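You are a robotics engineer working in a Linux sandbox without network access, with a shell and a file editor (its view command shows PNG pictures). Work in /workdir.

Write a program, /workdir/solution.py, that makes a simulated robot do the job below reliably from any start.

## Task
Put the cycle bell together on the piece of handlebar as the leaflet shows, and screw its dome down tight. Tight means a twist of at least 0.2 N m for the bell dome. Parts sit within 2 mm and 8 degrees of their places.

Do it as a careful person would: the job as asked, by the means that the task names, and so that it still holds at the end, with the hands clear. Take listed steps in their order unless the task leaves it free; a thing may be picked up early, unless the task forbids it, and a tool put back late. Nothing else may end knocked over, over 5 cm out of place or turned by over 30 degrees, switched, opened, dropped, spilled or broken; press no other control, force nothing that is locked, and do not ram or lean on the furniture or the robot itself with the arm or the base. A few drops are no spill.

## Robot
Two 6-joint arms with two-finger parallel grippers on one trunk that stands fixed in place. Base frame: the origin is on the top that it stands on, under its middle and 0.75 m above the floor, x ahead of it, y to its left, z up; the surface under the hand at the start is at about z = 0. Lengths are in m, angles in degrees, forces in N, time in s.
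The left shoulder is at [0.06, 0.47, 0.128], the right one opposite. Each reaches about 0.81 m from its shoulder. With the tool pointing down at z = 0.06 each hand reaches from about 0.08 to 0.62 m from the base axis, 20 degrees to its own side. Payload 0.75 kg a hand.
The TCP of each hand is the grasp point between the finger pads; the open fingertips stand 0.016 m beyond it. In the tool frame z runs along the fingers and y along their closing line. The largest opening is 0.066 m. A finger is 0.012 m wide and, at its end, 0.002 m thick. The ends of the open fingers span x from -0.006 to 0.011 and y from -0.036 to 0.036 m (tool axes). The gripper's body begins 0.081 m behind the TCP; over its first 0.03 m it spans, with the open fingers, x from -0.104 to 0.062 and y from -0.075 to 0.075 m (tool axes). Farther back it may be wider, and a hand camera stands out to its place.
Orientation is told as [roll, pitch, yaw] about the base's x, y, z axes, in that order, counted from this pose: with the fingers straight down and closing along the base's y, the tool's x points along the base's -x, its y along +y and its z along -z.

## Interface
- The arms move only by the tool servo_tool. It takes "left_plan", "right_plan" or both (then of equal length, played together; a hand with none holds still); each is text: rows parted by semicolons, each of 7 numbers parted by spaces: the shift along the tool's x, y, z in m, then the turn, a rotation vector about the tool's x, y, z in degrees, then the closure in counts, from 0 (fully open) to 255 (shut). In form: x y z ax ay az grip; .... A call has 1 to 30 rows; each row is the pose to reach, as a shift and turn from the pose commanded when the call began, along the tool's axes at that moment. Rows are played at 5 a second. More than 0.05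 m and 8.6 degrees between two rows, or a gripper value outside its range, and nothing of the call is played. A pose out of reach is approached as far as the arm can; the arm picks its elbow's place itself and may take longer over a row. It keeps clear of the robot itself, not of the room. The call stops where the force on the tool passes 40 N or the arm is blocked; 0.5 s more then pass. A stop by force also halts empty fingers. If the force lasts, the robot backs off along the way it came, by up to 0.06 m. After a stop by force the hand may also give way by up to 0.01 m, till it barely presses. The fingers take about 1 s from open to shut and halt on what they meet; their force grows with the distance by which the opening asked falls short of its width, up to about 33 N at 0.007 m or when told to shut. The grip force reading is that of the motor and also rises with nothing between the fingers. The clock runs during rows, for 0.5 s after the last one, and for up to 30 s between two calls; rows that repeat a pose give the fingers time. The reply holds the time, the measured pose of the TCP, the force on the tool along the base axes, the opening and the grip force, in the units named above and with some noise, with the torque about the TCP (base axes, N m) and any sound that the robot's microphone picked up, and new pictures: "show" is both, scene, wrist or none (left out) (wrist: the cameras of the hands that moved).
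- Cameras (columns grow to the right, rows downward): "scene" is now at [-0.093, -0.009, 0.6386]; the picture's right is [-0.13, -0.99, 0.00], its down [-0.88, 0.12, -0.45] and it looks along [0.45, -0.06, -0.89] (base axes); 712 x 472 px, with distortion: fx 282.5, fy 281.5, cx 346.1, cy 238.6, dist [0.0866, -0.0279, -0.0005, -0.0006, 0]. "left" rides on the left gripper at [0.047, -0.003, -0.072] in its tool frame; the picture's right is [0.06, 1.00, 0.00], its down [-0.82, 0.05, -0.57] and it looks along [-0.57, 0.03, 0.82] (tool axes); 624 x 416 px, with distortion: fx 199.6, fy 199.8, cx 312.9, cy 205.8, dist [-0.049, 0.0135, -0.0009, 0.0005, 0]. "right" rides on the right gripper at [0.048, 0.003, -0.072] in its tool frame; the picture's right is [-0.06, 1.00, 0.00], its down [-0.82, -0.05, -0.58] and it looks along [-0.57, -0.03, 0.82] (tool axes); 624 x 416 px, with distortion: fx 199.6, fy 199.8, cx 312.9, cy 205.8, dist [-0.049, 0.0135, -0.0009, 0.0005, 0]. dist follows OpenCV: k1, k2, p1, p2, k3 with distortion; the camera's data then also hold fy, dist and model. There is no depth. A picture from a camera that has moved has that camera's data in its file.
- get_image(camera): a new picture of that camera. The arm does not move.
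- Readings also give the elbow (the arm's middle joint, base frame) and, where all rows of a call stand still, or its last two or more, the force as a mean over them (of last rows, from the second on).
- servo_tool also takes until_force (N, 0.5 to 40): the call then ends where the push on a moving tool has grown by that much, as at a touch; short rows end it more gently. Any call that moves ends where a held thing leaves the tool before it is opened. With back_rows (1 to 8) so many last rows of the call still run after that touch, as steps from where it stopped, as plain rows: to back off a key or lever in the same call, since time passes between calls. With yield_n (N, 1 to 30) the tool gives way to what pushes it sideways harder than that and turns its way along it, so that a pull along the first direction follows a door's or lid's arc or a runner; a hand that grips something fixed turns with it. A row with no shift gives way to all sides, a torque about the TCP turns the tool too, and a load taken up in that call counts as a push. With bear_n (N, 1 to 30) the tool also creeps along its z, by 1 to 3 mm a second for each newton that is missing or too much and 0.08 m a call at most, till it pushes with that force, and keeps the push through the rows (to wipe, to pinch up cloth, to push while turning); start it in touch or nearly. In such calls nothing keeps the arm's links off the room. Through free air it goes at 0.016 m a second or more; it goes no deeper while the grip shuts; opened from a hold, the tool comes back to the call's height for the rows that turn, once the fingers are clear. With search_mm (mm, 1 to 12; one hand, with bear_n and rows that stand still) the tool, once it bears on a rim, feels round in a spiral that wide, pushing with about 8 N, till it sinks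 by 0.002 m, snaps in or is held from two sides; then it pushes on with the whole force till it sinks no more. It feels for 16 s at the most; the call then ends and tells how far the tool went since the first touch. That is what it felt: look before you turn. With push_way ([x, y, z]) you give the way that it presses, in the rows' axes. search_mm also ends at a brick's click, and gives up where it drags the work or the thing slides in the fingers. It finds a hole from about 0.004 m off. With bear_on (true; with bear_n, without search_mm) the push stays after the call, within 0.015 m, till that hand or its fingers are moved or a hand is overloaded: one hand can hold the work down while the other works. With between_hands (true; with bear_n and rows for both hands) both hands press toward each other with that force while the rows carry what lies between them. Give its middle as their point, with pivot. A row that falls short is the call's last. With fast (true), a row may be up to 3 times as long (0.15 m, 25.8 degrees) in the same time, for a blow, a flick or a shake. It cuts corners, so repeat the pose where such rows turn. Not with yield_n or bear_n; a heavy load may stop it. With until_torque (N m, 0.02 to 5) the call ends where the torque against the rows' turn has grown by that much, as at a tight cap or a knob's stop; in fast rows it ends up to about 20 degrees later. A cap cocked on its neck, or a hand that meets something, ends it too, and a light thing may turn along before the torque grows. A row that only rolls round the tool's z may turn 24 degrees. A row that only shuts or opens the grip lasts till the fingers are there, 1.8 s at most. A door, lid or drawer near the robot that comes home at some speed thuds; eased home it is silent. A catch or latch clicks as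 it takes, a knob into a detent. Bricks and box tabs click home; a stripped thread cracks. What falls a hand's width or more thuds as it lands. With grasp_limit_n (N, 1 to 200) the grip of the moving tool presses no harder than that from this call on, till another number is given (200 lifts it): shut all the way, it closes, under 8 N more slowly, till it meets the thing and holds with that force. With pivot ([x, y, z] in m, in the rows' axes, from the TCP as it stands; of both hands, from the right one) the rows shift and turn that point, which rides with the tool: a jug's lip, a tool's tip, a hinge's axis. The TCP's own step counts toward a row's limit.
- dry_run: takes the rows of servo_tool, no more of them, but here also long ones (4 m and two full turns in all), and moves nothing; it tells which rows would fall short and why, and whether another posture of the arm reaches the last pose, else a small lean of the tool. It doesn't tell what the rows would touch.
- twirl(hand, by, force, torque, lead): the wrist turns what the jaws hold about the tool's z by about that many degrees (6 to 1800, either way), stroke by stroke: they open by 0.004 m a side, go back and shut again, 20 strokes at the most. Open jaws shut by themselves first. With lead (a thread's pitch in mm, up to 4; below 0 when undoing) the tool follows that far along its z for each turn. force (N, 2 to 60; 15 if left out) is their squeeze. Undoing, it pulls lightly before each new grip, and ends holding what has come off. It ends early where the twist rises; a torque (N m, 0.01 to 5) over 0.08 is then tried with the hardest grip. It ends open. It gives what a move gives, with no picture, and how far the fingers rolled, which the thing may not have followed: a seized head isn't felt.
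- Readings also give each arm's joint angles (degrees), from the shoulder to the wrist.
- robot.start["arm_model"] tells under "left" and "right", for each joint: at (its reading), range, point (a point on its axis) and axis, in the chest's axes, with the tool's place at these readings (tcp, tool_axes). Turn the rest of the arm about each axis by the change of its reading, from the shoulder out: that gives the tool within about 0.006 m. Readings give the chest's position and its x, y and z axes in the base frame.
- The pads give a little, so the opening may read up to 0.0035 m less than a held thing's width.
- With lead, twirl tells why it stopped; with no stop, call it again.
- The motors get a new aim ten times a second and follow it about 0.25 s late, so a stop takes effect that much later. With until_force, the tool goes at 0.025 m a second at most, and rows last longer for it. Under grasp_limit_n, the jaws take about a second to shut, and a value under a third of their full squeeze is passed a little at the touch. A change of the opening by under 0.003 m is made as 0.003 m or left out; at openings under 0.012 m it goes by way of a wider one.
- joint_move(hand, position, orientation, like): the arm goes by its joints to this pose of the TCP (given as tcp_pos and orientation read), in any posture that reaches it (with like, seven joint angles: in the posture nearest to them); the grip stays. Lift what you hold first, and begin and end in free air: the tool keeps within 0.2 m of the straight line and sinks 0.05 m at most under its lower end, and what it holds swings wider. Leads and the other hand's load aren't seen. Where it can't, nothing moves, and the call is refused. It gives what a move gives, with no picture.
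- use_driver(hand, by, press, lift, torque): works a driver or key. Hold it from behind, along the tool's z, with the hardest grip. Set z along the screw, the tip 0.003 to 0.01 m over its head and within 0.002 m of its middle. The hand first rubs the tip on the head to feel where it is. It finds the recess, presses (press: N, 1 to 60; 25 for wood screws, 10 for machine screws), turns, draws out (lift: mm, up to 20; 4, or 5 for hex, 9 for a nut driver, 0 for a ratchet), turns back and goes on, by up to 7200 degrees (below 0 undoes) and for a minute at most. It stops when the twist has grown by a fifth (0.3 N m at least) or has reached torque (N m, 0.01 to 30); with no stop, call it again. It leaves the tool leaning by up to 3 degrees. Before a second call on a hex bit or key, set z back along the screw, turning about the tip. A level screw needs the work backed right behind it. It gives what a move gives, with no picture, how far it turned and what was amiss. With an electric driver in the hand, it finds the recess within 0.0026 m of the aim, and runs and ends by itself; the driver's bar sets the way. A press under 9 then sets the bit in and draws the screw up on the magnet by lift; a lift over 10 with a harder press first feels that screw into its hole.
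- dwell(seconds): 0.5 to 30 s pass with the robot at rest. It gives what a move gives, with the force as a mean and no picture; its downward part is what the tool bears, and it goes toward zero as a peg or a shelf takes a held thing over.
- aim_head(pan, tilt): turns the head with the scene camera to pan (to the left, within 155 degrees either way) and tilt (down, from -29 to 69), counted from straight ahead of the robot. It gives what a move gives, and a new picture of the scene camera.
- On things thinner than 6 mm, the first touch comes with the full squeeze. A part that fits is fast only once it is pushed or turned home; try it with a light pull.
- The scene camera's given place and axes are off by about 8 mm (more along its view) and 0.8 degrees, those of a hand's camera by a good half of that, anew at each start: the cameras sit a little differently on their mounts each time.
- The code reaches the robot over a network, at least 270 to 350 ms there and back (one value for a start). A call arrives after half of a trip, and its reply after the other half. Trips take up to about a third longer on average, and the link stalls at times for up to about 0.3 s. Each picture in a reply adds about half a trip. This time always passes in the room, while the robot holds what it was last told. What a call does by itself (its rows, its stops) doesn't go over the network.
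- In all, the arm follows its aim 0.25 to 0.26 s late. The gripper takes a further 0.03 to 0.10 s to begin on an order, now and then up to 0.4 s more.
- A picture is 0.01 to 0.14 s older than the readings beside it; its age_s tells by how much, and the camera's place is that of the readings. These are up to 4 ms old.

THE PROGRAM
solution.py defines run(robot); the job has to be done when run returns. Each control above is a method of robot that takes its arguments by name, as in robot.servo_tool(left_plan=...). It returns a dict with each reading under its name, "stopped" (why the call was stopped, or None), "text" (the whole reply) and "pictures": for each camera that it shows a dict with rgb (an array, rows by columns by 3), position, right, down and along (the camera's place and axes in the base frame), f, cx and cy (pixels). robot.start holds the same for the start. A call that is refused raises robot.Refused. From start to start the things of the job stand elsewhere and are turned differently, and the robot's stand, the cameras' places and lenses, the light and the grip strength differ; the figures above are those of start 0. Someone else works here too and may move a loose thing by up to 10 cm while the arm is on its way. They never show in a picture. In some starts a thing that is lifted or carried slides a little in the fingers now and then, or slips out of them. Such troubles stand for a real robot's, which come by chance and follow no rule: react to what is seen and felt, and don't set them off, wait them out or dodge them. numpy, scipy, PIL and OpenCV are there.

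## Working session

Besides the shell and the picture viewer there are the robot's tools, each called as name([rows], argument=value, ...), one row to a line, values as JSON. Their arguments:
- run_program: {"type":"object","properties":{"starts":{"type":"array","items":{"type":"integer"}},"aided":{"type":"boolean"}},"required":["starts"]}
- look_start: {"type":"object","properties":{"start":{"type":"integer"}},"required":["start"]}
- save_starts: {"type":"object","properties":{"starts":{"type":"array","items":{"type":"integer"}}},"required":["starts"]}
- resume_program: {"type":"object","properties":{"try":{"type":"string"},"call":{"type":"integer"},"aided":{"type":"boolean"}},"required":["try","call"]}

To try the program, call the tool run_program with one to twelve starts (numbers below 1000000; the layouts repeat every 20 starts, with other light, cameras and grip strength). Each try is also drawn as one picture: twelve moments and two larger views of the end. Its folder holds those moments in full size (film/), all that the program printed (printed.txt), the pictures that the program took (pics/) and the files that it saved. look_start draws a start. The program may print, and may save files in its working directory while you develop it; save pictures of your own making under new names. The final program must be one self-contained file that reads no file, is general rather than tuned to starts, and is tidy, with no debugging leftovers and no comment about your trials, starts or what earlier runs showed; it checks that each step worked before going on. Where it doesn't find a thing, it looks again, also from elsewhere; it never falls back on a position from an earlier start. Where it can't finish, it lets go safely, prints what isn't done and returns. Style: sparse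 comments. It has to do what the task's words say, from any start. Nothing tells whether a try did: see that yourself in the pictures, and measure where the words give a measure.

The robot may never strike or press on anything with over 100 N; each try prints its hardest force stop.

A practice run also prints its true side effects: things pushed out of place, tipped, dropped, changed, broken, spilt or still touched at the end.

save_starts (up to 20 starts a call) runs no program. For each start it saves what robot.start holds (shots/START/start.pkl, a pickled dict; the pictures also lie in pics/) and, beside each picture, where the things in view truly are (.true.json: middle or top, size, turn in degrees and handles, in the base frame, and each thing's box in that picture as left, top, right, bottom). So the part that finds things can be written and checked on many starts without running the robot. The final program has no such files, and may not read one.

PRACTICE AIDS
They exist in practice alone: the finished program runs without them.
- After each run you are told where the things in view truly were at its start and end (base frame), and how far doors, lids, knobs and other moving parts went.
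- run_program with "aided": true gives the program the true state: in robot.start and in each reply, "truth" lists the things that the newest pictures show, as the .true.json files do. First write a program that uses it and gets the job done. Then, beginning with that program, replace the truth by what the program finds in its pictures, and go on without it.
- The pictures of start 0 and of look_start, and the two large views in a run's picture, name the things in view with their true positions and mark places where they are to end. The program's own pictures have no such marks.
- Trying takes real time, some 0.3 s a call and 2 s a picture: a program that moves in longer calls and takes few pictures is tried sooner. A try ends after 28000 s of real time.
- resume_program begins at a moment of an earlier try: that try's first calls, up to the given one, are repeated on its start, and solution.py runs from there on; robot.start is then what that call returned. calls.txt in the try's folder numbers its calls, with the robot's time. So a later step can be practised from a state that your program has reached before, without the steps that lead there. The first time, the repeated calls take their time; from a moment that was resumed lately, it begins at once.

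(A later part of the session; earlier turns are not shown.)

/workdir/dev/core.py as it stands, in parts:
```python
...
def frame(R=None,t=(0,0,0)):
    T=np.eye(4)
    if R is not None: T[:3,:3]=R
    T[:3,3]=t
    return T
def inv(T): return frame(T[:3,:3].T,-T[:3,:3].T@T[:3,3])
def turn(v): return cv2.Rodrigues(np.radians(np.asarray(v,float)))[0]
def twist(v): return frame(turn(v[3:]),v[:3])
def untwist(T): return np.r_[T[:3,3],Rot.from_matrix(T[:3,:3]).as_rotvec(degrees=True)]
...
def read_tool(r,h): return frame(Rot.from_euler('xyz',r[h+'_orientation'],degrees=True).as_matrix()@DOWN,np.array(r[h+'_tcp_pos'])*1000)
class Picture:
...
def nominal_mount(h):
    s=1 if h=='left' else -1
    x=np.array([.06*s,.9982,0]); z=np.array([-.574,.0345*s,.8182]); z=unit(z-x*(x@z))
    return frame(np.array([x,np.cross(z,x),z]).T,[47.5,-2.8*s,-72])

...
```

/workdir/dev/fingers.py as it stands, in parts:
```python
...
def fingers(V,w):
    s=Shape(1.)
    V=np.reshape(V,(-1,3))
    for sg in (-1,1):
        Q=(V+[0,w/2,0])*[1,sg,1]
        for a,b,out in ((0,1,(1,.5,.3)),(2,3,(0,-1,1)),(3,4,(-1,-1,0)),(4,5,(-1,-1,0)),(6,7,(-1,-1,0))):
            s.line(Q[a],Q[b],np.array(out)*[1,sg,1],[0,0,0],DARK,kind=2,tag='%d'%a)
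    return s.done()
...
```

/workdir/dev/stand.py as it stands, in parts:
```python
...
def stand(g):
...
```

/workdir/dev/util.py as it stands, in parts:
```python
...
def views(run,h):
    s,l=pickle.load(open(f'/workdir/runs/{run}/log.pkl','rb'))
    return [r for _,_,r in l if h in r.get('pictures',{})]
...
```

View /tmp/m.png

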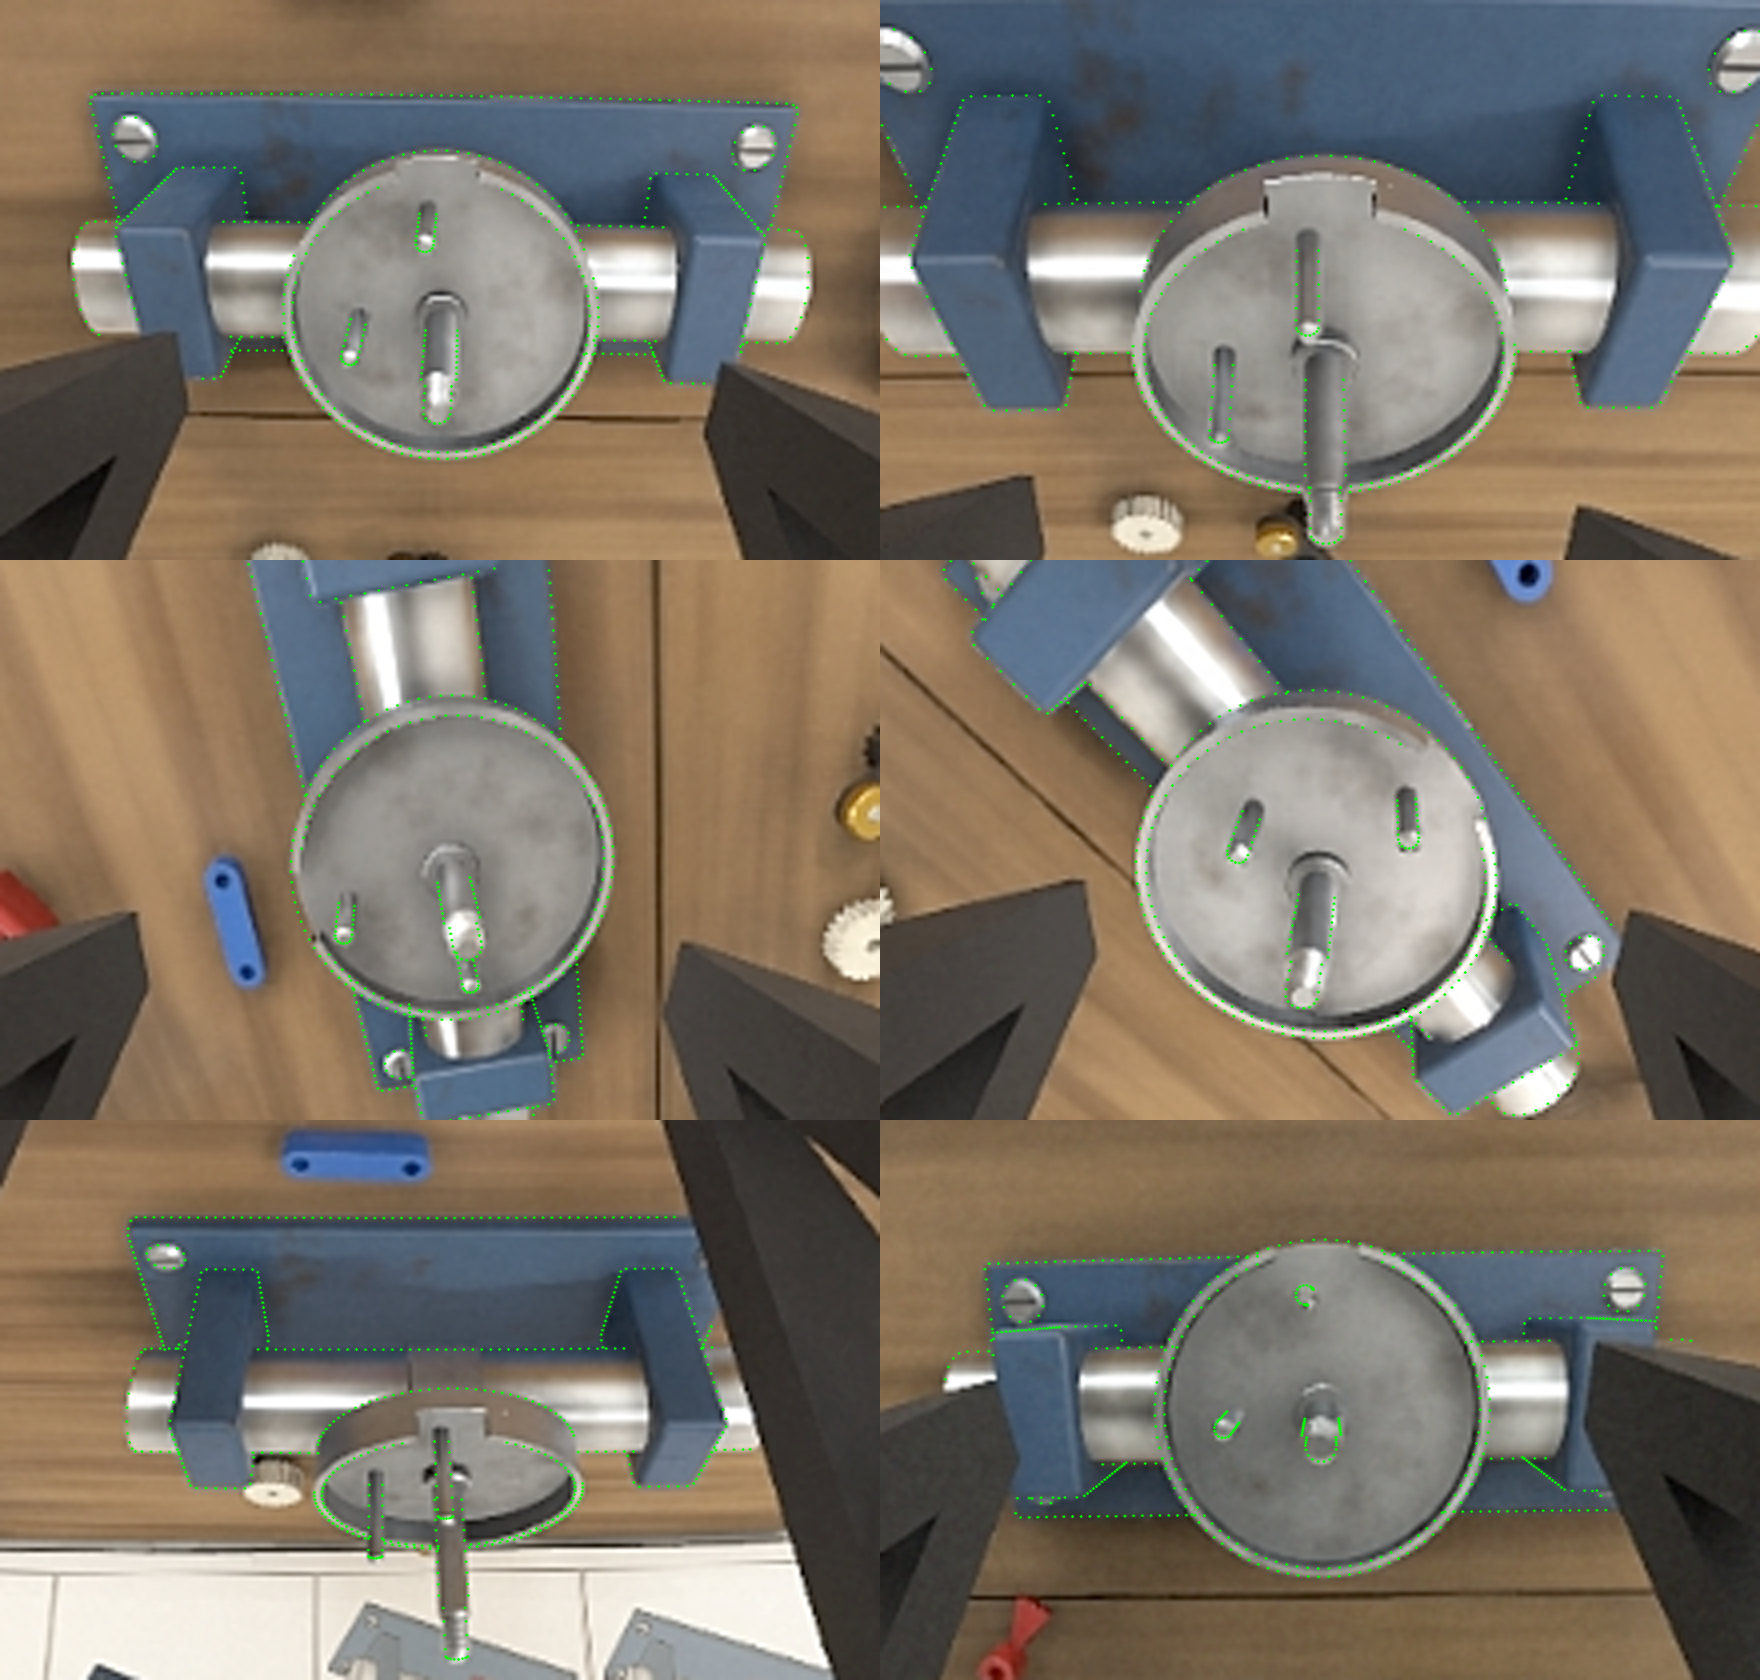

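```bash
cd /workdir; cat >> dev/core.py <<'EOF'

UPPER=np.hypot(59.5,300); KINK=np.degrees(np.arctan2(59.5,300))
def shoulder(h): return np.array([60,470 if h=='left' else -470,128.])
def ry(a): return turn([0,a,0])
def rz(a): return turn([0,0,a])
def links(h,q):
    A=rz(q[0])@ry(q[1]); B=A@ry(q[2]); C=B@rz(q[3]); D=C@ry(q[4]); R=D@rz(q[5])
    s=shoulder(h); e=s+A@[59.5,0,300]; w=e+300*B[:,2]
    return np.array([s,s,e,w,w,w]),np.array([[0,0,1],A[:,1],A[:,1],B[:,2],C[:,1],R[:,2]]),frame(R,w+200*R[:,2])
def fk(h,q): return links(h,q)[2]
def ik(h,T):
    w=T[:3,3]-200*T[:3,2]-shoulder(h); r=np.hypot(w[0],w[1])
    c=(w@w-UPPER**2-300**2)/(600*UPPER)
    if abs(c)>1: return None
    e=np.arccos(c); lift=np.arctan2(r,w[2])-np.arctan2(300*np.sin(e),UPPER+300*np.cos(e))
    q=np.degrees([np.arctan2(w[1],w[0]),lift,e])+[0,-KINK,KINK]
    M=(rz(q[0])@ry(q[1]+q[2])).T@T[:3,:3]
    return np.r_[q,np.degrees([np.arctan2(M[1,2],M[0,2]),np.arccos(M[2,2].clip(-1,1)),np.arctan2(M[2,1],-M[2,0])])]
def read_joints(r,h):
    s=1 if h=='right' else -1
    return np.delete(r[h+'_joint angles'],2)*[s,1,1,s,1,s]
EOF
cat > /tmp/t.py <<'EOF'
import sys; sys.path.insert(0,'/workdir/dev')
from core import *; from util import *
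X,E=pickle.load(open('/workdir/dev/fingers.pkl','rb'))
G,O=pickle.load(open('/workdir/dev/stand.pkl','rb'))
for run,h,e,c in (('006_start8','left',E[0],[370,35,0]),('006_start18','right',E[2],[275,30,0])):
    V=views(run,h);M=nominal_mount(h)@twist(e)
    D=[(k,V[k],T) for (r,_,k),T in O if r==run]
    Q=[]
    for k,v,T in D:
        pic=Picture(v['pictures'][h]); q=ik(h,pic.given@inv(nominal_mount(h))); Q.append(q)
        print(k,q,'qj-q',read_joints(v,h)-q,'tcp-cam',(read_tool(v,h)@inv(fk(h,q)))[:3,3]*0+read_tool(v,h)[:3,3]-fk(h,read_joints(v,h))[:3,3])
    def tool(x,T):
        T=T.copy();T[:3,3]*=x[2]; return frame(None,[x[0],x[1],0])@inv(T)@inv(M)
    def res(x): return np.concatenate([untwist(inv(fk(h,q+x[3:9]))@tool(x,T))/[1,1,1,.3,.3,.3] for q,(k,v,T) in zip(Q,D)])
    f=least_squares(res,np.r_[c[:2],1,np.zeros(6)],loss='soft_l1');print(f.x.round(3))
    for q,(k,v,T) in zip(Q,D):
        t=tool(f.x,T); print(k,'dq',ik(h,t)-q,'world',t[:3,3]-fk(h,q)[:3,3],untwist(t@inv(fk(h,q)))[3:],'res',untwist(inv(fk(h,q+f.x[3:9]))@t))
EOF
python3 /tmp/t.py
```

```text
5 [-50.1    8.17  76.48  -0.2   96.11 -50.09] qj-q [-0.1   0.13 -0.28  0.    0.19 -0.11] tcp-cam [ 0.16 -0.07 -0.04]
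6 [-54.46  37.28  50.57   0.07  92.14 -54.38] qj-q [-0.14  0.22 -0.37  0.03  0.26 -0.02] tcp-cam [0.54 0.2  0.28]
7 [-46.6   27.43  80.71 -25.77  58.92  64.23] qj-q [-0.1   0.17 -0.31  0.17  0.18 -0.23] tcp-cam [0.21 0.11 0.24]
8 [-54.34  37.21  56.71  -0.24  85.61  45.87] qj-q [-0.06  0.19 -0.41  0.14  0.29 -0.07] tcp-cam [-0.49 -0.55 -0.13]
9 [-58.74  54.49  26.6   12.48 111.84  44.48] qj-q [-0.06  0.81 -1.6   0.12  0.86  0.12] tcp-cam [-0.23 -0.59  0.18]
10 [-55.31  21.46  90.2    3.53  42.24  -7.47] qj-q [-0.09  0.14 -0.3   0.17  0.26 -0.13] tcp-cam [-0.45 -0.1   0.22]
11 [-54.73  37.47  56.43   0.12  85.84  -4.8 ] qj-q [-0.07  0.23 -0.43  0.08  0.26 -0.1 ] tcp-cam [-0.13 -0.22  0.38]
12 [-63.52  29.89  76.82  27.49  64.5  -73.72] qj-q [-0.08  0.11 -0.22  0.01  0.2   0.02] tcp-cam [ 0.03 -0.17  0.07]
13 [-54.74  37.05  57.     0.37  85.41 -54.85] qj-q [-0.06  0.15 -0.4   0.03  0.29 -0.05] tcp-cam [-0.27 -0.13 -0.32]
14 [-49.54  50.53  34.21 -13.91 106.48 -52.16] qj-q [-0.06  0.47 -0.91  0.01  0.52 -0.24] tcp-cam [-0.1   0.01  0.4 ]
15 [ -63.66   47.51   42.37   25.41  100.83 -110.92] qj-q [-0.04  0.29 -0.57 -0.01  0.37  0.12] tcp-cam [-0.27 -0.5   0.36]
16 [ -54.7    40.07   55.06    0.48   86.56 -104.93] qj-q [-0.1   0.23 -0.46  0.02  0.24 -0.07] tcp-cam [0.09 0.33 0.21]
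17 [-48.13  37.27  61.63 -17.54  80.54 -95.46] qj-q [-0.07  0.13 -0.33  0.04  0.16 -0.14] tcp-cam [ 0.01  0.19 -0.05]
18 [ -54.34   37.41   55.33   -0.2    86.39 -154.26] qj-q [-0.06  0.19 -0.33  0.1   0.21 -0.14] tcp-cam [-0.5  -0.68  0.21]
20 [-66.14  29.39  66.95   0.33  85.02 -66.09] qj-q [-0.06  0.21 -0.35 -0.03  0.28 -0.11] tcp-cam [ 0.03 -0.41  0.47]
24 [-76.77  29.42  88.75  31.75  59.99 -92.68] qj-q [-0.03  0.18 -0.35 -0.15  0.31  0.18] tcp-cam [-0.28 -0.52  0.75]
25 [-66.53  31.21  78.99   0.81  69.3  -66.61] qj-q [-0.07  0.19 -0.29 -0.01  0.2  -0.09] tcp-cam [-0.09 -0.04  0.51]
26 [-60.99  36.4   70.97 -12.8   79.99 -57.97] qj-q [-0.11  0.2  -0.27  0.    0.21 -0.13] tcp-cam [ 0.18 -0.31  0.86]
[380.99  30.83   1.02  -0.92   0.73  -0.92   2.45  -1.     1.47]
5 dq [-0.72  0.94 -1.25  2.17 -0.73  1.75] world [ 7.15 -4.75 -0.02] [ 0.59 -2.3  -2.28] res [-0.63 -0.03 -0.18  0.07  0.32  0.1 ]
6 dq [-0.98  0.27 -0.12  2.53 -1.48  1.49] world [ 3.07 -4.8  -1.63] [ 0.4  -2.83 -2.41] res [ 0.81  0.69 -0.14  0.07 -0.14  0.08]
7 dq [-0.97  0.89 -1.3   2.78 -0.59  1.26] world [ 3.   -4.57 -3.42] [ 1.05 -3.18 -2.72] res [-0.02  0.3  -0.18  0.1   0.29  0.07]
8 dq [-0.87  0.73 -0.84  2.31 -1.07  1.49] world [ 3.87 -5.55 -2.14] [ 0.4  -2.57 -2.52] res [ 0.07 -0.05  0.38  0.1  -0.1  -0.06]
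9 dq [-0.87  0.99 -1.45  2.32 -0.77  1.59] world [ 2.8  -5.65 -1.58] [ 0.27 -2.14 -2.19] res [-0.26  0.31 -0.09  0.09 -0.13  0.05]
10 dq [-0.73  0.92 -1.32  1.82 -0.46  1.94] world [ 2.18 -7.98  0.93] [ 0.81 -2.53 -3.16] res [-0.09  0.47  0.21  0.28  0.37 -0.19]
11 dq [-0.88  0.63 -0.73  2.36 -1.19  1.49] world [ 3.91 -5.59 -1.76] [ 0.33 -2.67 -2.56] res [ 0.03  0.09  0.04  0.1  -0.1  -0.03]
12 dq [-0.79  0.69 -0.88  2.15 -1.02  1.69] world [ 2.12 -9.2   2.12] [ 0.67 -2.18 -3.36] res [ 0.04  0.54  0.32  0.04  0.25 -0.03]
13 dq [-0.95  0.57 -0.62  2.51 -1.23  1.51] world [ 3.69 -5.5  -1.67] [ 0.43 -2.79 -2.67] res [ 0.19  0.19  0.01  0.05 -0.1   0.08]
14 dq [-1.03  0.61 -0.81  2.69 -1.14  1.41] world [ 2.72 -4.84 -4.62] [ 0.3  -2.87 -1.89] res [ 0.19 -0.32 -0.37 -0.05 -0.28 -0.02]
15 dq [-0.92  0.8  -1.04  2.44 -0.92  1.54] world [ 2.62 -7.04  0.73] [ 0.6  -2.12 -2.68] res [ 0.05 -0.05 -0.02 -0.04  0.01  0.04]
16 dq [-1.14  0.52 -0.6   2.98 -1.29  1.28] world [ 3.59 -5.7  -1.49] [ 0.58 -3.17 -2.73] res [ 0.19  0.08 -0.45  0.32 -0.46  0.07]
17 dq [-1.18  0.36 -0.36  3.04 -1.61  1.34] world [ 3.05 -4.41 -4.18] [ 0.62 -3.6  -2.5 ] res [ 0.3   0.28 -0.01  0.41 -0.55  0.17]
18 dq [-1.06  0.82 -0.99  2.73 -0.96  1.33] world [ 3.65 -5.92 -2.11] [ 0.69 -2.9  -2.54] res [ 0.26  0.25  0.38  0.22 -0.17  0.02]
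20 dq [-1.07  0.87 -0.97  2.72 -1.06  1.09] world [ 3.25 -7.05 -2.27] [ 0.02 -2.92 -2.49] res [ 0.13 -0.58  0.83 -0.12 -0.24 -0.21]
24 dq [-1.03  0.88 -0.96  2.78 -0.81  1.07] world [ -0.15 -10.87   1.25] [ 0.27 -2.35 -3.67] res [ 0.25  0.16  0.49 -0.21 -0.26 -0.09]
25 dq [-0.79  0.75 -1.08  2.16 -0.78  1.63] world [ 3.17 -6.85 -0.86] [-0.17 -2.3  -3.18] res [-0.27  0.11 -0.52  0.03  0.28 -0.09]
26 dq [-0.94  0.63 -0.8   2.44 -1.15  1.46] world [ 3.06 -5.1  -3.74] [-0.33 -2.72 -2.87] res [ 0.2  -0.18 -0.32  0.12 -0.06  0.01]
6 [66.17 41.87 42.57 -0.18 95.88 66.01] qj-q [ 0.13  0.13 -0.07  0.08 -0.08  0.09] tcp-cam [ 0.61 -0.23  0.31]
7 [ 60.49  27.09  81.66  20.92  52.93 -49.57] qj-q [ 0.11  0.11 -0.06 -0.02 -0.13  0.17] tcp-cam [-0.25 -0.23  0.1 ]
8 [ 66.42  41.05  50.33  -0.37  88.6  -33.49] qj-q [ 0.08  0.15 -0.13 -0.03 -0.    0.19] tcp-cam [-0.42  0.45  0.29]
9 [ 69.72  24.7   85.41 -13.11  46.15  26.97] qj-q [ 0.08  0.2  -0.11 -0.09  0.05  0.13] tcp-cam [-0.31  0.28  0.82]
10 [66.89 41.2  49.82 -0.76 88.88 16.79] qj-q [ 0.11  0.1  -0.12  0.06  0.02  0.11] tcp-cam [0.18 0.02 0.11]
12 [66.96 41.51 49.34 -0.91 89.14 66.7 ] qj-q [ 0.14  0.09 -0.04  0.01 -0.04  0.1 ] tcp-cam [ 0.36 -0.07  0.35]
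13 [ 61.12  51.58  32.39  15.63 104.31  64.  ] qj-q [ 0.08  0.02  0.01  0.07 -0.11  0.1 ] tcp-cam [ 0.28  0.02 -0.11]
14 [ 66.55  43.64  49.13  -0.43  89.04 116.34] qj-q [ 0.15  0.06 -0.03  0.03 -0.04  0.16] tcp-cam [0.48 0.05 0.27]
15 [ 60.72  37.43  61.69  16.23  77.07 107.69] qj-q [ 0.08  0.07 -0.09  0.07 -0.17  0.11] tcp-cam [-0.33 -0.14 -0.26]
16 [ 66.58  41.86  47.93  -0.34  89.98 166.71] qj-q [ 0.12  0.14 -0.13  0.04 -0.08  0.19] tcp-cam [-0.03 -0.16  0.22]
17 [ 65.13  29.51  75.04   4.67  60.08 163.21] qj-q [ 0.17  0.09 -0.04  0.03 -0.08  0.09] tcp-cam [ 0.69 -0.29  0.22]
18 [63.2   8.21 97.61 -0.38 75.34 63.36] qj-q [ 0.2   0.09 -0.01  0.08 -0.04  0.14] tcp-cam [ 0.53 -0.25  0.37]
[280.46  29.22   1.01  -0.46   1.08  -1.13  -0.38   0.87  -3.05]
6 dq [-0.48  0.75 -0.47 -0.38  0.37 -3.08] world [ 5.47 -2.18 -4.59] [-0.75 -0.04  2.56] res [-0.06 -0.36  0.28 -0.15 -0.08 -0.01]
7 dq [-0.57  1.27 -1.46 -0.18  1.47 -3.31] world [ 5.04 -0.71 -4.66] [-0.73 -0.81  2.98] res [ 0.32  0.21  0.05 -0.45  0.13 -0.08]
8 dq [-0.57  0.99 -0.92 -0.07  0.66 -3.26] world [ 5.38 -1.68 -4.55] [-0.7   0.26  2.69] res [-0.06  0.05  0.26 -0.2  -0.26 -0.1 ]
9 dq [-0.53  0.88 -0.64 -0.4   0.43 -2.96] world [ 6.18 -1.25 -4.63] [-1.64 -1.1   2.18] res [ 0.96 -0.68  0.25 -0.06 -0.12  0.09]
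10 dq [-0.35  0.8  -0.63 -0.56  0.39 -2.85] world [ 5.04 -1.53 -4.27] [-0.78 -0.26  2.5 ] res [ 0.11  0.43 -0.02  0.11 -0.29  0.08]
12 dq [-0.48  0.98 -0.93 -0.39  0.66 -3.07] world [ 5.69 -1.8  -4.47] [-0.86 -0.03  2.58] res [-0.23 -0.08  0.17 -0.08 -0.05 -0.  ]
13 dq [-0.44  1.17 -1.41 -0.42  0.87 -3.03] world [ 5.47 -2.01 -4.4 ] [ 0.17 -0.07  2.63] res [-0.21  0.62 -0.51 -0.13 -0.13 -0.03]
14 dq [-0.4   0.89 -0.84 -0.57  0.6  -3.09] world [ 5.43 -1.92 -4.04] [-0.81 -0.14  2.71] res [-0.06  0.01 -0.3  -0.23 -0.1  -0.1 ]
15 dq [-0.41  1.12 -1.25 -0.45  0.93 -2.97] world [ 5.23 -1.17 -4.36] [-0.26 -0.55  2.77] res [ 0.38  0.12 -0.13 -0.02 -0.06 -0.01]
16 dq [-0.44  1.08 -1.12 -0.44  0.86 -3.11] world [ 5.46 -1.77 -4.37] [-0.94 -0.05  2.65] res [ 0.01  0.02  0.02 -0.05 -0.01 -0.07]
17 dq [-0.45  1.15 -1.2  -0.47  1.03 -3.01] world [ 5.66 -1.07 -4.78] [-1.22 -0.77  2.65] res [-0.44  0.07  0.33 -0.01 -0.18 -0.01]
18 dq [-0.28  1.67 -2.69 -0.52  2.78 -2.47] world [4.94 1.55 2.3 ] [-1.78  0.44  2.29] res [ 0.15  1.08 -3.96  0.89  0.34  0.39]
```

```bash
cd /workdir; ls -la . dev runs shots | head -120; cat dev/core.py
```

```text
.:
total 36
drwxr-xr-x  7 agent agent 4096 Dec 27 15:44 .
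drwxr-xr-x 22 root  root  4096 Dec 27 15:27 ..
drwxr-xr-x  2 agent agent 4096 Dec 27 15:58 dev
drwxr-xr-x  2 agent agent 4096 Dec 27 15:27 pics
drwxr-xr-x  9 agent agent 4096 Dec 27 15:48 runs
drwxr-xr-x 22 agent agent 4096 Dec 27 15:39 shots
-rw-r--r--  1 agent agent 4403 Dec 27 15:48 solution.py
drwxr-xr-x  3 agent agent 4096 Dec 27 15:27 start0

dev:
total 56
drwxr-xr-x 2 agent agent  4096 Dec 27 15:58 .
drwxr-xr-x 7 agent agent  4096 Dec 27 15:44 ..
-rw-r--r-- 1 agent agent  1667 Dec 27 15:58 ba.py
-rw-r--r-- 1 agent agent 10537 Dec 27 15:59 core.py
-rw-r--r-- 1 agent agent  2443 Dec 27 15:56 fingers.pkl
-rw-r--r-- 1 agent agent  3858 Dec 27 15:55 fingers.py
-rw-r--r-- 1 agent agent   848 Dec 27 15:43 kin.py
-rw-r--r-- 1 agent agent  2954 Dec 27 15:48 lib0.py
-rw-r--r-- 1 agent agent  6053 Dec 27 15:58 stand.pkl
-rw-r--r-- 1 agent agent  2423 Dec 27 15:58 stand.py
-rw-r--r-- 1 agent agent  1359 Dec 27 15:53 util.py

runs:
total 36
drwxr-xr-x 9 agent agent 4096 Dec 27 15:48 .
drwxr-xr-x 7 agent agent 4096 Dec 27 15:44 ..
drwxr-xr-x 3 agent agent 4096 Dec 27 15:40 002_start1
drwxr-xr-x 4 agent agent 4096 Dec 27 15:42 003_start0
drwxr-xr-x 4 agent agent 4096 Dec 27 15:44 004_start19
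drwxr-xr-x 4 agent agent 4096 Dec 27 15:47 005_start0
drwxr-xr-x 4 agent agent 4096 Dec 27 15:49 006_start17
drwxr-xr-x 4 agent agent 4096 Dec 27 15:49 006_start18
drwxr-xr-x 4 agent agent 4096 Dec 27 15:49 006_start8

shots:
total 88
drwxr-xr-x 22 agent agent 4096 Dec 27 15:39 .
drwxr-xr-x  7 agent agent 4096 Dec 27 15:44 ..
drwxr-xr-x  3 agent agent 4096 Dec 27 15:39 0
drwxr-xr-x  3 agent agent 4096 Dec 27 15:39 1
drwxr-xr-x  3 agent agent 4096 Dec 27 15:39 10
drwxr-xr-x  3 agent agent 4096 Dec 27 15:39 11
drwxr-xr-x  3 agent agent 4096 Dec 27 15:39 12
drwxr-xr-x  3 agent agent 4096 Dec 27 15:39 13
drwxr-xr-x  3 agent agent 4096 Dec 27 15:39 14
drwxr-xr-x  3 agent agent 4096 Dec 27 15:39 15
drwxr-xr-x  3 agent agent 4096 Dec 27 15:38 16
drwxr-xr-x  3 agent agent 4096 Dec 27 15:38 17
drwxr-xr-x  3 agent agent 4096 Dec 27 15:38 18
drwxr-xr-x  3 agent agent 4096 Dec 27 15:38 19
drwxr-xr-x  3 agent agent 4096 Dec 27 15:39 2
drwxr-xr-x  3 agent agent 4096 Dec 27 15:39 3
drwxr-xr-x  3 agent agent 4096 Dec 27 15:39 4
drwxr-xr-x  3 agent agent 4096 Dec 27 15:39 5
drwxr-xr-x  3 agent agent 4096 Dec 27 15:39 6
drwxr-xr-x  3 agent agent 4096 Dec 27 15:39 7
drwxr-xr-x  3 agent agent 4096 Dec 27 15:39 8
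drwxr-xr-x  3 agent agent 4096 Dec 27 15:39 9
import numpy as np, cv2
from scipy.spatial.transform import Rotation as Rot
from scipy.optimize import least_squares
np.set_printoptions(precision=2,suppress=True,linewidth=200)
DOWN=np.diag([-1.,1.,-1.])
def frame(R=None,t=(0,0,0)):
    T=np.eye(4)
    if R is not None: T[:3,:3]=R
    T[:3,3]=t
    return T
def inv(T): return frame(T[:3,:3].T,-T[:3,:3].T@T[:3,3])
def turn(v): return cv2.Rodrigues(np.radians(np.asarray(v,float)))[0]
def twist(v): return frame(turn(v[3:]),v[:3])
def untwist(T): return np.r_[T[:3,3],Rot.from_matrix(T[:3,:3]).as_rotvec(degrees=True)]
def apply(T,P): return np.asarray(P,float)@T[:3,:3].T+T[:3,3]
def unit(v): return v/np.maximum(np.linalg.norm(v,axis=-1,keepdims=True),1e-12)
def read_tool(r,h): return frame(Rot.from_euler('xyz',r[h+'_orientation'],degrees=True).as_matrix()@DOWN,np.array(r[h+'_tcp_pos'])*1000)
class Picture:
    def __init__(s,p):
        s.rgb=np.asarray(p['rgb'],np.float32)
        s.f=np.array([p['f'],p.get('fy',p['f'])]); s.c=np.array([p['cx'],p['cy']]); s.dist=np.array(p.get('dist',np.zeros(5)),float)
        u,_,vt=np.linalg.svd(np.array([p['right'],p['down'],p['along']]).T)
        s.given=frame(u@vt,np.array(p['position'])*1000)
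    def project(s,P):
        z=np.maximum(P[...,2],1e-3); x=P[...,0]/z; y=P[...,1]/z
        r=np.minimum(x*x+y*y,4); k1,k2,p1,p2,k3=s.dist; g=1+r*(k1+r*(k2+r*k3))
        return np.stack([x*g+2*p1*x*y+p2*(r+2*x*x),y*g+p1*(r+2*y*y)+2*p2*x*y],-1)*s.f+s.c
    def rays(s,uv):
        K=np.array([[s.f[0],0,s.c[0]],[0,s.f[1],s.c[1]],[0,0,1]])
        n=cv2.undistortPoints(np.asarray(uv,float).reshape(-1,1,2),K,s.dist)[:,0]
        return np.c_[n,np.ones(len(n))]
def nominal_mount(h):
    s=1 if h=='left' else -1
    x=np.array([.06*s,.9982,0]); z=np.array([-.574,.0345*s,.8182]); z=unit(z-x*(x@z))
    return frame(np.array([x,np.cross(z,x),z]).T,[47.5,-2.8*s,-72])

DARK=np.array([-1,-1,-1.])/3; LIGHT=-DARK; BLUE=np.array([-1,0,1.]); RED=np.array([1,-1.2,0.])*.8; PALE=np.array([0,.2,.8]); BRASS=np.array([.6,.5,-1.1])*.8
COUNTS=None
def count(n):
    if COUNTS is None: return n
    if COUNTS[0]==len(COUNTS[1]): COUNTS[1].append(n)
    COUNTS[0]+=1
    return COUNTS[1][COUNTS[0]-1]
def circle(r,x=0,y=0,n=32,a0=0,a1=360):
    a=np.radians(np.linspace(a0,a1,n,endpoint=a1-a0<360)); return np.c_[x+r*np.cos(a),y+r*np.sin(a)]
def box(x0,x1,y0,y1): return np.array([[x0,y0],[x1,y0],[x1,y1],[x0,y1]],float)
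def stadium(half,r): return np.r_[circle(r,half,0,11,-90,90),circle(r,-half,0,11,90,270)]
ALONG_Y=np.array([[1.,0,0],[0,0,-1],[0,1,0]])
class Shape:
    """Convex prisms that hide things, and edge samples to be looked for in a picture."""
    def __init__(s,step=1.5): s.step=step; s.solids=[]; s.rows=[]; s.tags=[]
    def line(s,a,b,n1,n2,cue,weight=1.,signed=True,kind=0,owner=-1,tag=''):
        a=np.asarray(a,float);b=np.asarray(b,float);L=np.linalg.norm(b-a)
        n=count(max(1,int(round(L/s.step))))
        for t in (np.arange(n)+.5)/n:
            s.rows.append(np.r_[a+t*(b-a),(b-a)/L,n1,n2,cue,weight*min(1,L/n/s.step),signed,kind,owner]); s.tags.append(tag)
    def prism(s,poly,z0,z1,cue=None,axes=np.eye(3),weight=1.,signed=True,ends=(0,1),sides=True,tag=''):
        e=np.roll(poly,-1,0)-poly; N=np.c_[unit(np.c_[e[:,1],-e[:,0]]),np.zeros(len(e))]@axes.T
        lo,hi=[np.c_[poly,np.full(len(e),z)]@axes.T for z in (z0,z1)]; up=axes[:,2]
        s.solids.append((np.r_[N,[up,-up]],np.r_[(N*lo).sum(1),z1,-z0],np.r_[lo,hi]))
        if cue is None: return
        k=dict(cue=cue,weight=weight,signed=signed,owner=len(s.solids)-1,tag=tag)
        for i in range(len(e)):
            j=(i+1)%len(e)
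            if 0 in ends: s.line(lo[i],lo[j],N[i],-up,**k)
            if 1 in ends: s.line(hi[i],hi[j],N[i],up,**k)
            if sides: s.line(lo[i],hi[i],N[i],N[i-1],**k)
    def ring(s,poly,z,cue,weight=1.,signed=True,closed=True,tag=''):
        P=np.c_[poly,np.full(len(poly),z)]
        for a,b in list(zip(P,np.roll(P,-1,0)))[:None if closed else -1]:
            s.line(a,b,unit(np.cross(b-a,[0,0,1])),[0,0,1],cue,weight,signed,1,tag=tag)
    def done(s):
        r=np.array(s.rows); s.P,s.T,s.n1,s.n2,s.cue=[r[:,i:i+3] for i in range(0,15,3)]
        s.weight,s.signed,s.kind,s.owner=r[:,15:].T; s.tags=np.array(s.tags); return s
    def hides(s,eye,P,owner=None,shrink=.3):
        hid=np.zeros(len(P),bool); d=P-eye
        for i,(N,c,V) in enumerate(s.solids):
            den=d@N.T; den[abs(den)<1e-9]=1e-9; t=(c-shrink-N@eye)/den
            h=np.where(den<0,t,0).max(1)<np.where(den>0,t,1).min(1).clip(None,1)
            hid|=h if owner is None else h&(owner!=i)
        return hid
    def visible(s,eye):
        v=eye-s.P; a=(v*s.n1).sum(1)>0; b=(v*s.n2).sum(1)>0
        i=np.flatnonzero(np.where(s.kind==0,a!=b,b|(s.kind==2)))
        i=i[~s.hides(eye,s.P[i],s.owner[i])]
        out=np.where(s.kind[i,None]==0,s.n1[i]+s.n2[i],s.n1[i])
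        side=unit(np.cross(s.T[i],v[i])); side*=np.sign((side*out).sum(1))[:,None]
        return i,side
def sample(img,uv):
    return cv2.remap(img,uv.astype(np.float32),None,cv2.INTER_CUBIC,borderMode=cv2.BORDER_REPLICATE)
def outline(pic,shape,T,blocked=None):
    """Visible edge samples of a shape whose pose in the camera is T: indices, pixels, outward normals."""
    i,side=shape.visible(inv(T)[:3,3]); P=apply(T,shape.P[i]); uv=pic.project(P)
    t=unit(pic.project(apply(T,shape.P[i]+.1*shape.T[i]))-uv); n=np.c_[t[:,1],-t[:,0]]
    n*=np.sign((n*(pic.project(apply(T,shape.P[i]+.1*side))-uv)).sum(1))[:,None]
    h,w=pic.rgb.shape[:2]
    ok=(P[:,2]>15)&(uv>4).all(1)&(uv<[w-5,h-5]).all(1)&(abs(P[:,:2])<2*P[:,2:]).all(1)
    if blocked is not None: ok[ok]=~blocked[tuple(np.round(uv[ok,::-1]).astype(int).T)]
    return i[ok],uv[ok],n[ok]
def responses(pic,shape,i,uv,n,reach):
    s=np.arange(-reach-1.5,reach+1.6,.5); t=np.c_[-n[:,1],n[:,0]]
    prof=sum(sample(pic.rgb,(uv+k*t)[:,None]+s[:,None]*n[:,None]) for k in (-.8,0,.8))/3
    v=(prof*shape.cue[i,None]).sum(2); d=(v[:,:-4]+v[:,1:-3]-v[:,3:-1]-v[:,4:])/2
    return s[2:-2],np.where(shape.signed[i,None]>0,d,abs(d))
def match(pic,shape,T,reach,blocked=None,floor=4):
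    i,uv,n=outline(pic,shape,T,blocked)
    if len(i)==0: return i,uv,n,np.zeros(0),0
    s,d=responses(pic,shape,i,uv,n,reach); m=d[:,1:-1]
    score=np.where((m>=d[:,:-2])&(m>d[:,2:])&(m>floor),np.sqrt(abs(m))/(1+(s[1:-1]/reach)**2),0)
    k=score.argmax(1); r=np.arange(len(i)); a,b,c=d[r,k],d[r,k+1],d[r,k+2]
    off=s[k+1]+.25*(a-c)/np.minimum(a-2*b+c,-1e-6); ok=score[r,k]>0
    w=shape.weight[i]*b*b/(b*b+100)
    return i[ok],(uv+off[:,None]*n)[ok],n[ok],w[ok],shape.weight[i].sum()
def draw(pic,shape,T,x0,y0,w,h,s,blocked=None,reach=None,im=None,col=(0,255,0)):
    import util
    if im is None: im=util.crop(np.clip(pic.rgb,0,255).astype('uint8'),x0,y0,w,h,s,gain=1.2)
    for u in outline(pic,shape,T,blocked)[1]: cv2.circle(im,tuple(np.round((u-[x0,y0]+.5)*s*8-4).astype(int).tolist()),6,col,-1,cv2.LINE_AA,3)
    if reach:
        for u in match(pic,shape,T,reach,blocked)[1]: cv2.circle(im,tuple(np.round((u-[x0,y0]+.5)*s*8-4).astype(int).tolist()),6,(255,0,255),-1,cv2.LINE_AA,3)
    return im

FINGER=np.array([[8.42,2.65,13.85],[17.04,21.64,-29.53],[8.41,.04,15.78],[-1.76,-.08,15.58],[-16.89,4.16,-25.75],[-25,6.42,-47.99],[-19.63,7.96,-58.4],[-19.41,7.86,-62.86]])
def finger_shape(w):
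    s=Shape(1.)
    for sg in (-1,1):
        Q=(FINGER+[0,w/2,0])*[1,sg,1]
        for a,b,out in ((0,1,(1,.5,.3)),(2,3,(0,-1,1)),(3,4,(-1,-1,0)),(4,5,(-1,-1,0)),(6,7,(-1,-1,0))):
            s.line(Q[a],Q[b],np.array(out)*[1,sg,1],[0,0,0],DARK,kind=2)
    return s.done()
def finger_mask(pic,M,w,grow=2):
    m=np.zeros(pic.rgb.shape[:2],np.uint8)
    for sg in (-1,1):
        Q=np.r_[[[23,17,-42]],FINGER[[1,0,2,3,4,5,7]]]
        Q=np.r_[FINGER[[1,0,2,3,4,5,7]]]
        Q=(Q+[0,w/2,0])*[1,sg,1]
        Q=np.concatenate([np.linspace(a,b,6) for a,b in zip(Q,Q[1:])])
        uv=pic.project(apply(inv(M),Q)); far=312+sg*900
        poly=np.r_[uv,[[uv[-1,0],900],[far,900],[far,uv[0,1]-25],[uv[0,0]+sg*60,uv[0,1]-8]]]
        cv2.fillPoly(m,[np.round(poly).astype(np.int32)],1)
    return cv2.dilate(m,cv2.getStructuringElement(cv2.MORPH_ELLIPSE,(2*grow+1,)*2))>0
def shift_search(pic,shape,T,R,blocked=None,step=1):
    i,uv,n=outline(pic,shape,T,blocked)
    if len(i)<5: return np.zeros(2),0
    s,d=responses(pic,shape,i,uv,n,int(R*1.5))
    g=np.mgrid[-R:R+1:step,-R:R+1:step].reshape(2,-1).T
    k=np.clip(np.round((g@n.T-s[0])*2).astype(int),0,len(s)-1)
    w=shape.weight[i]; sc=np.tanh(d/15)[np.arange(len(i)),k]@w/w.sum()
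    return g[sc.argmax()],sc.max()
def swing(pic,T,g,at=(0,0,0)):
    """Pose T as seen by a camera turned so that the picture moves by g."""
    p=apply(T,at); q=pic.rays(pic.project(p)+g)[0]
    return frame(turn(np.degrees(np.cross(unit(p),unit(q)))))@T
def refine(pic,shape,pose,sigma,reaches,blocked=None,x0=None):
    x=np.zeros(len(sigma)) if x0 is None else np.array(x0,float); pw=1/np.asarray(sigma,float)**2
    for reach in reaches:
        i,uv,n,w,total=match(pic,shape,pose(x),reach,blocked)
        if len(i)<6: return x,0,np.diag(pw)
        f=lambda x:((pic.project(apply(pose(x),shape.P[i]))-uv)*n).sum(1)
        for _ in range(3):
            r=f(x); J=np.array([(f(x+.01*e)-r)/.01 for e in np.eye(len(x))]).T
            W=w/(1+(r/(reach/5))**2); H=J.T@(J*W[:,None])+np.diag(pw)
            x=x-np.linalg.solve(H,J.T@(W*r)+pw*x)
    return x,(shape.weight[i]*(abs(f(x))<.7)).sum()/total,H

UPPER=np.hypot(59.5,300); KINK=np.degrees(np.arctan2(59.5,300))
def shoulder(h): return np.array([60,470 if h=='left' else -470,128.])
def ry(a): return turn([0,a,0])
def rz(a): return turn([0,0,a])
def links(h,q):
    A=rz(q[0])@ry(q[1]); B=A@ry(q[2]); C=B@rz(q[3]); D=C@ry(q[4]); R=D@rz(q[5])
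    s=shoulder(h); e=s+A@[59.5,0,300]; w=e+300*B[:,2]
    return np.array([s,s,e,w,w,w]),np.array([[0,0,1],A[:,1],A[:,1],B[:,2],C[:,1],R[:,2]]),frame(R,w+200*R[:,2])
def fk(h,q): return links(h,q)[2]
def ik(h,T):
    w=T[:3,3]-200*T[:3,2]-shoulder(h); r=np.hypot(w[0],w[1])
    c=(w@w-UPPER**2-300**2)/(600*UPPER)
    if abs(c)>1: return None
    e=np.arccos(c); lift=np.arctan2(r,w[2])-np.arctan2(300*np.sin(e),UPPER+300*np.cos(e))
    q=np.degrees([np.arctan2(w[1],w[0]),lift,e])+[0,-KINK,KINK]
    M=(rz(q[0])@ry(q[1]+q[2])).T@T[:3,:3]
    return np.r_[q,np.degrees([np.arctan2(M[1,2],M[0,2]),np.arccos(M[2,2].clip(-1,1)),np.arctan2(M[2,1],-M[2,0])])]
def read_joints(r,h):
    s=1 if h=='right' else -1
    return np.delete(r[h+'_joint angles'],2)*[s,1,1,s,1,s]
```

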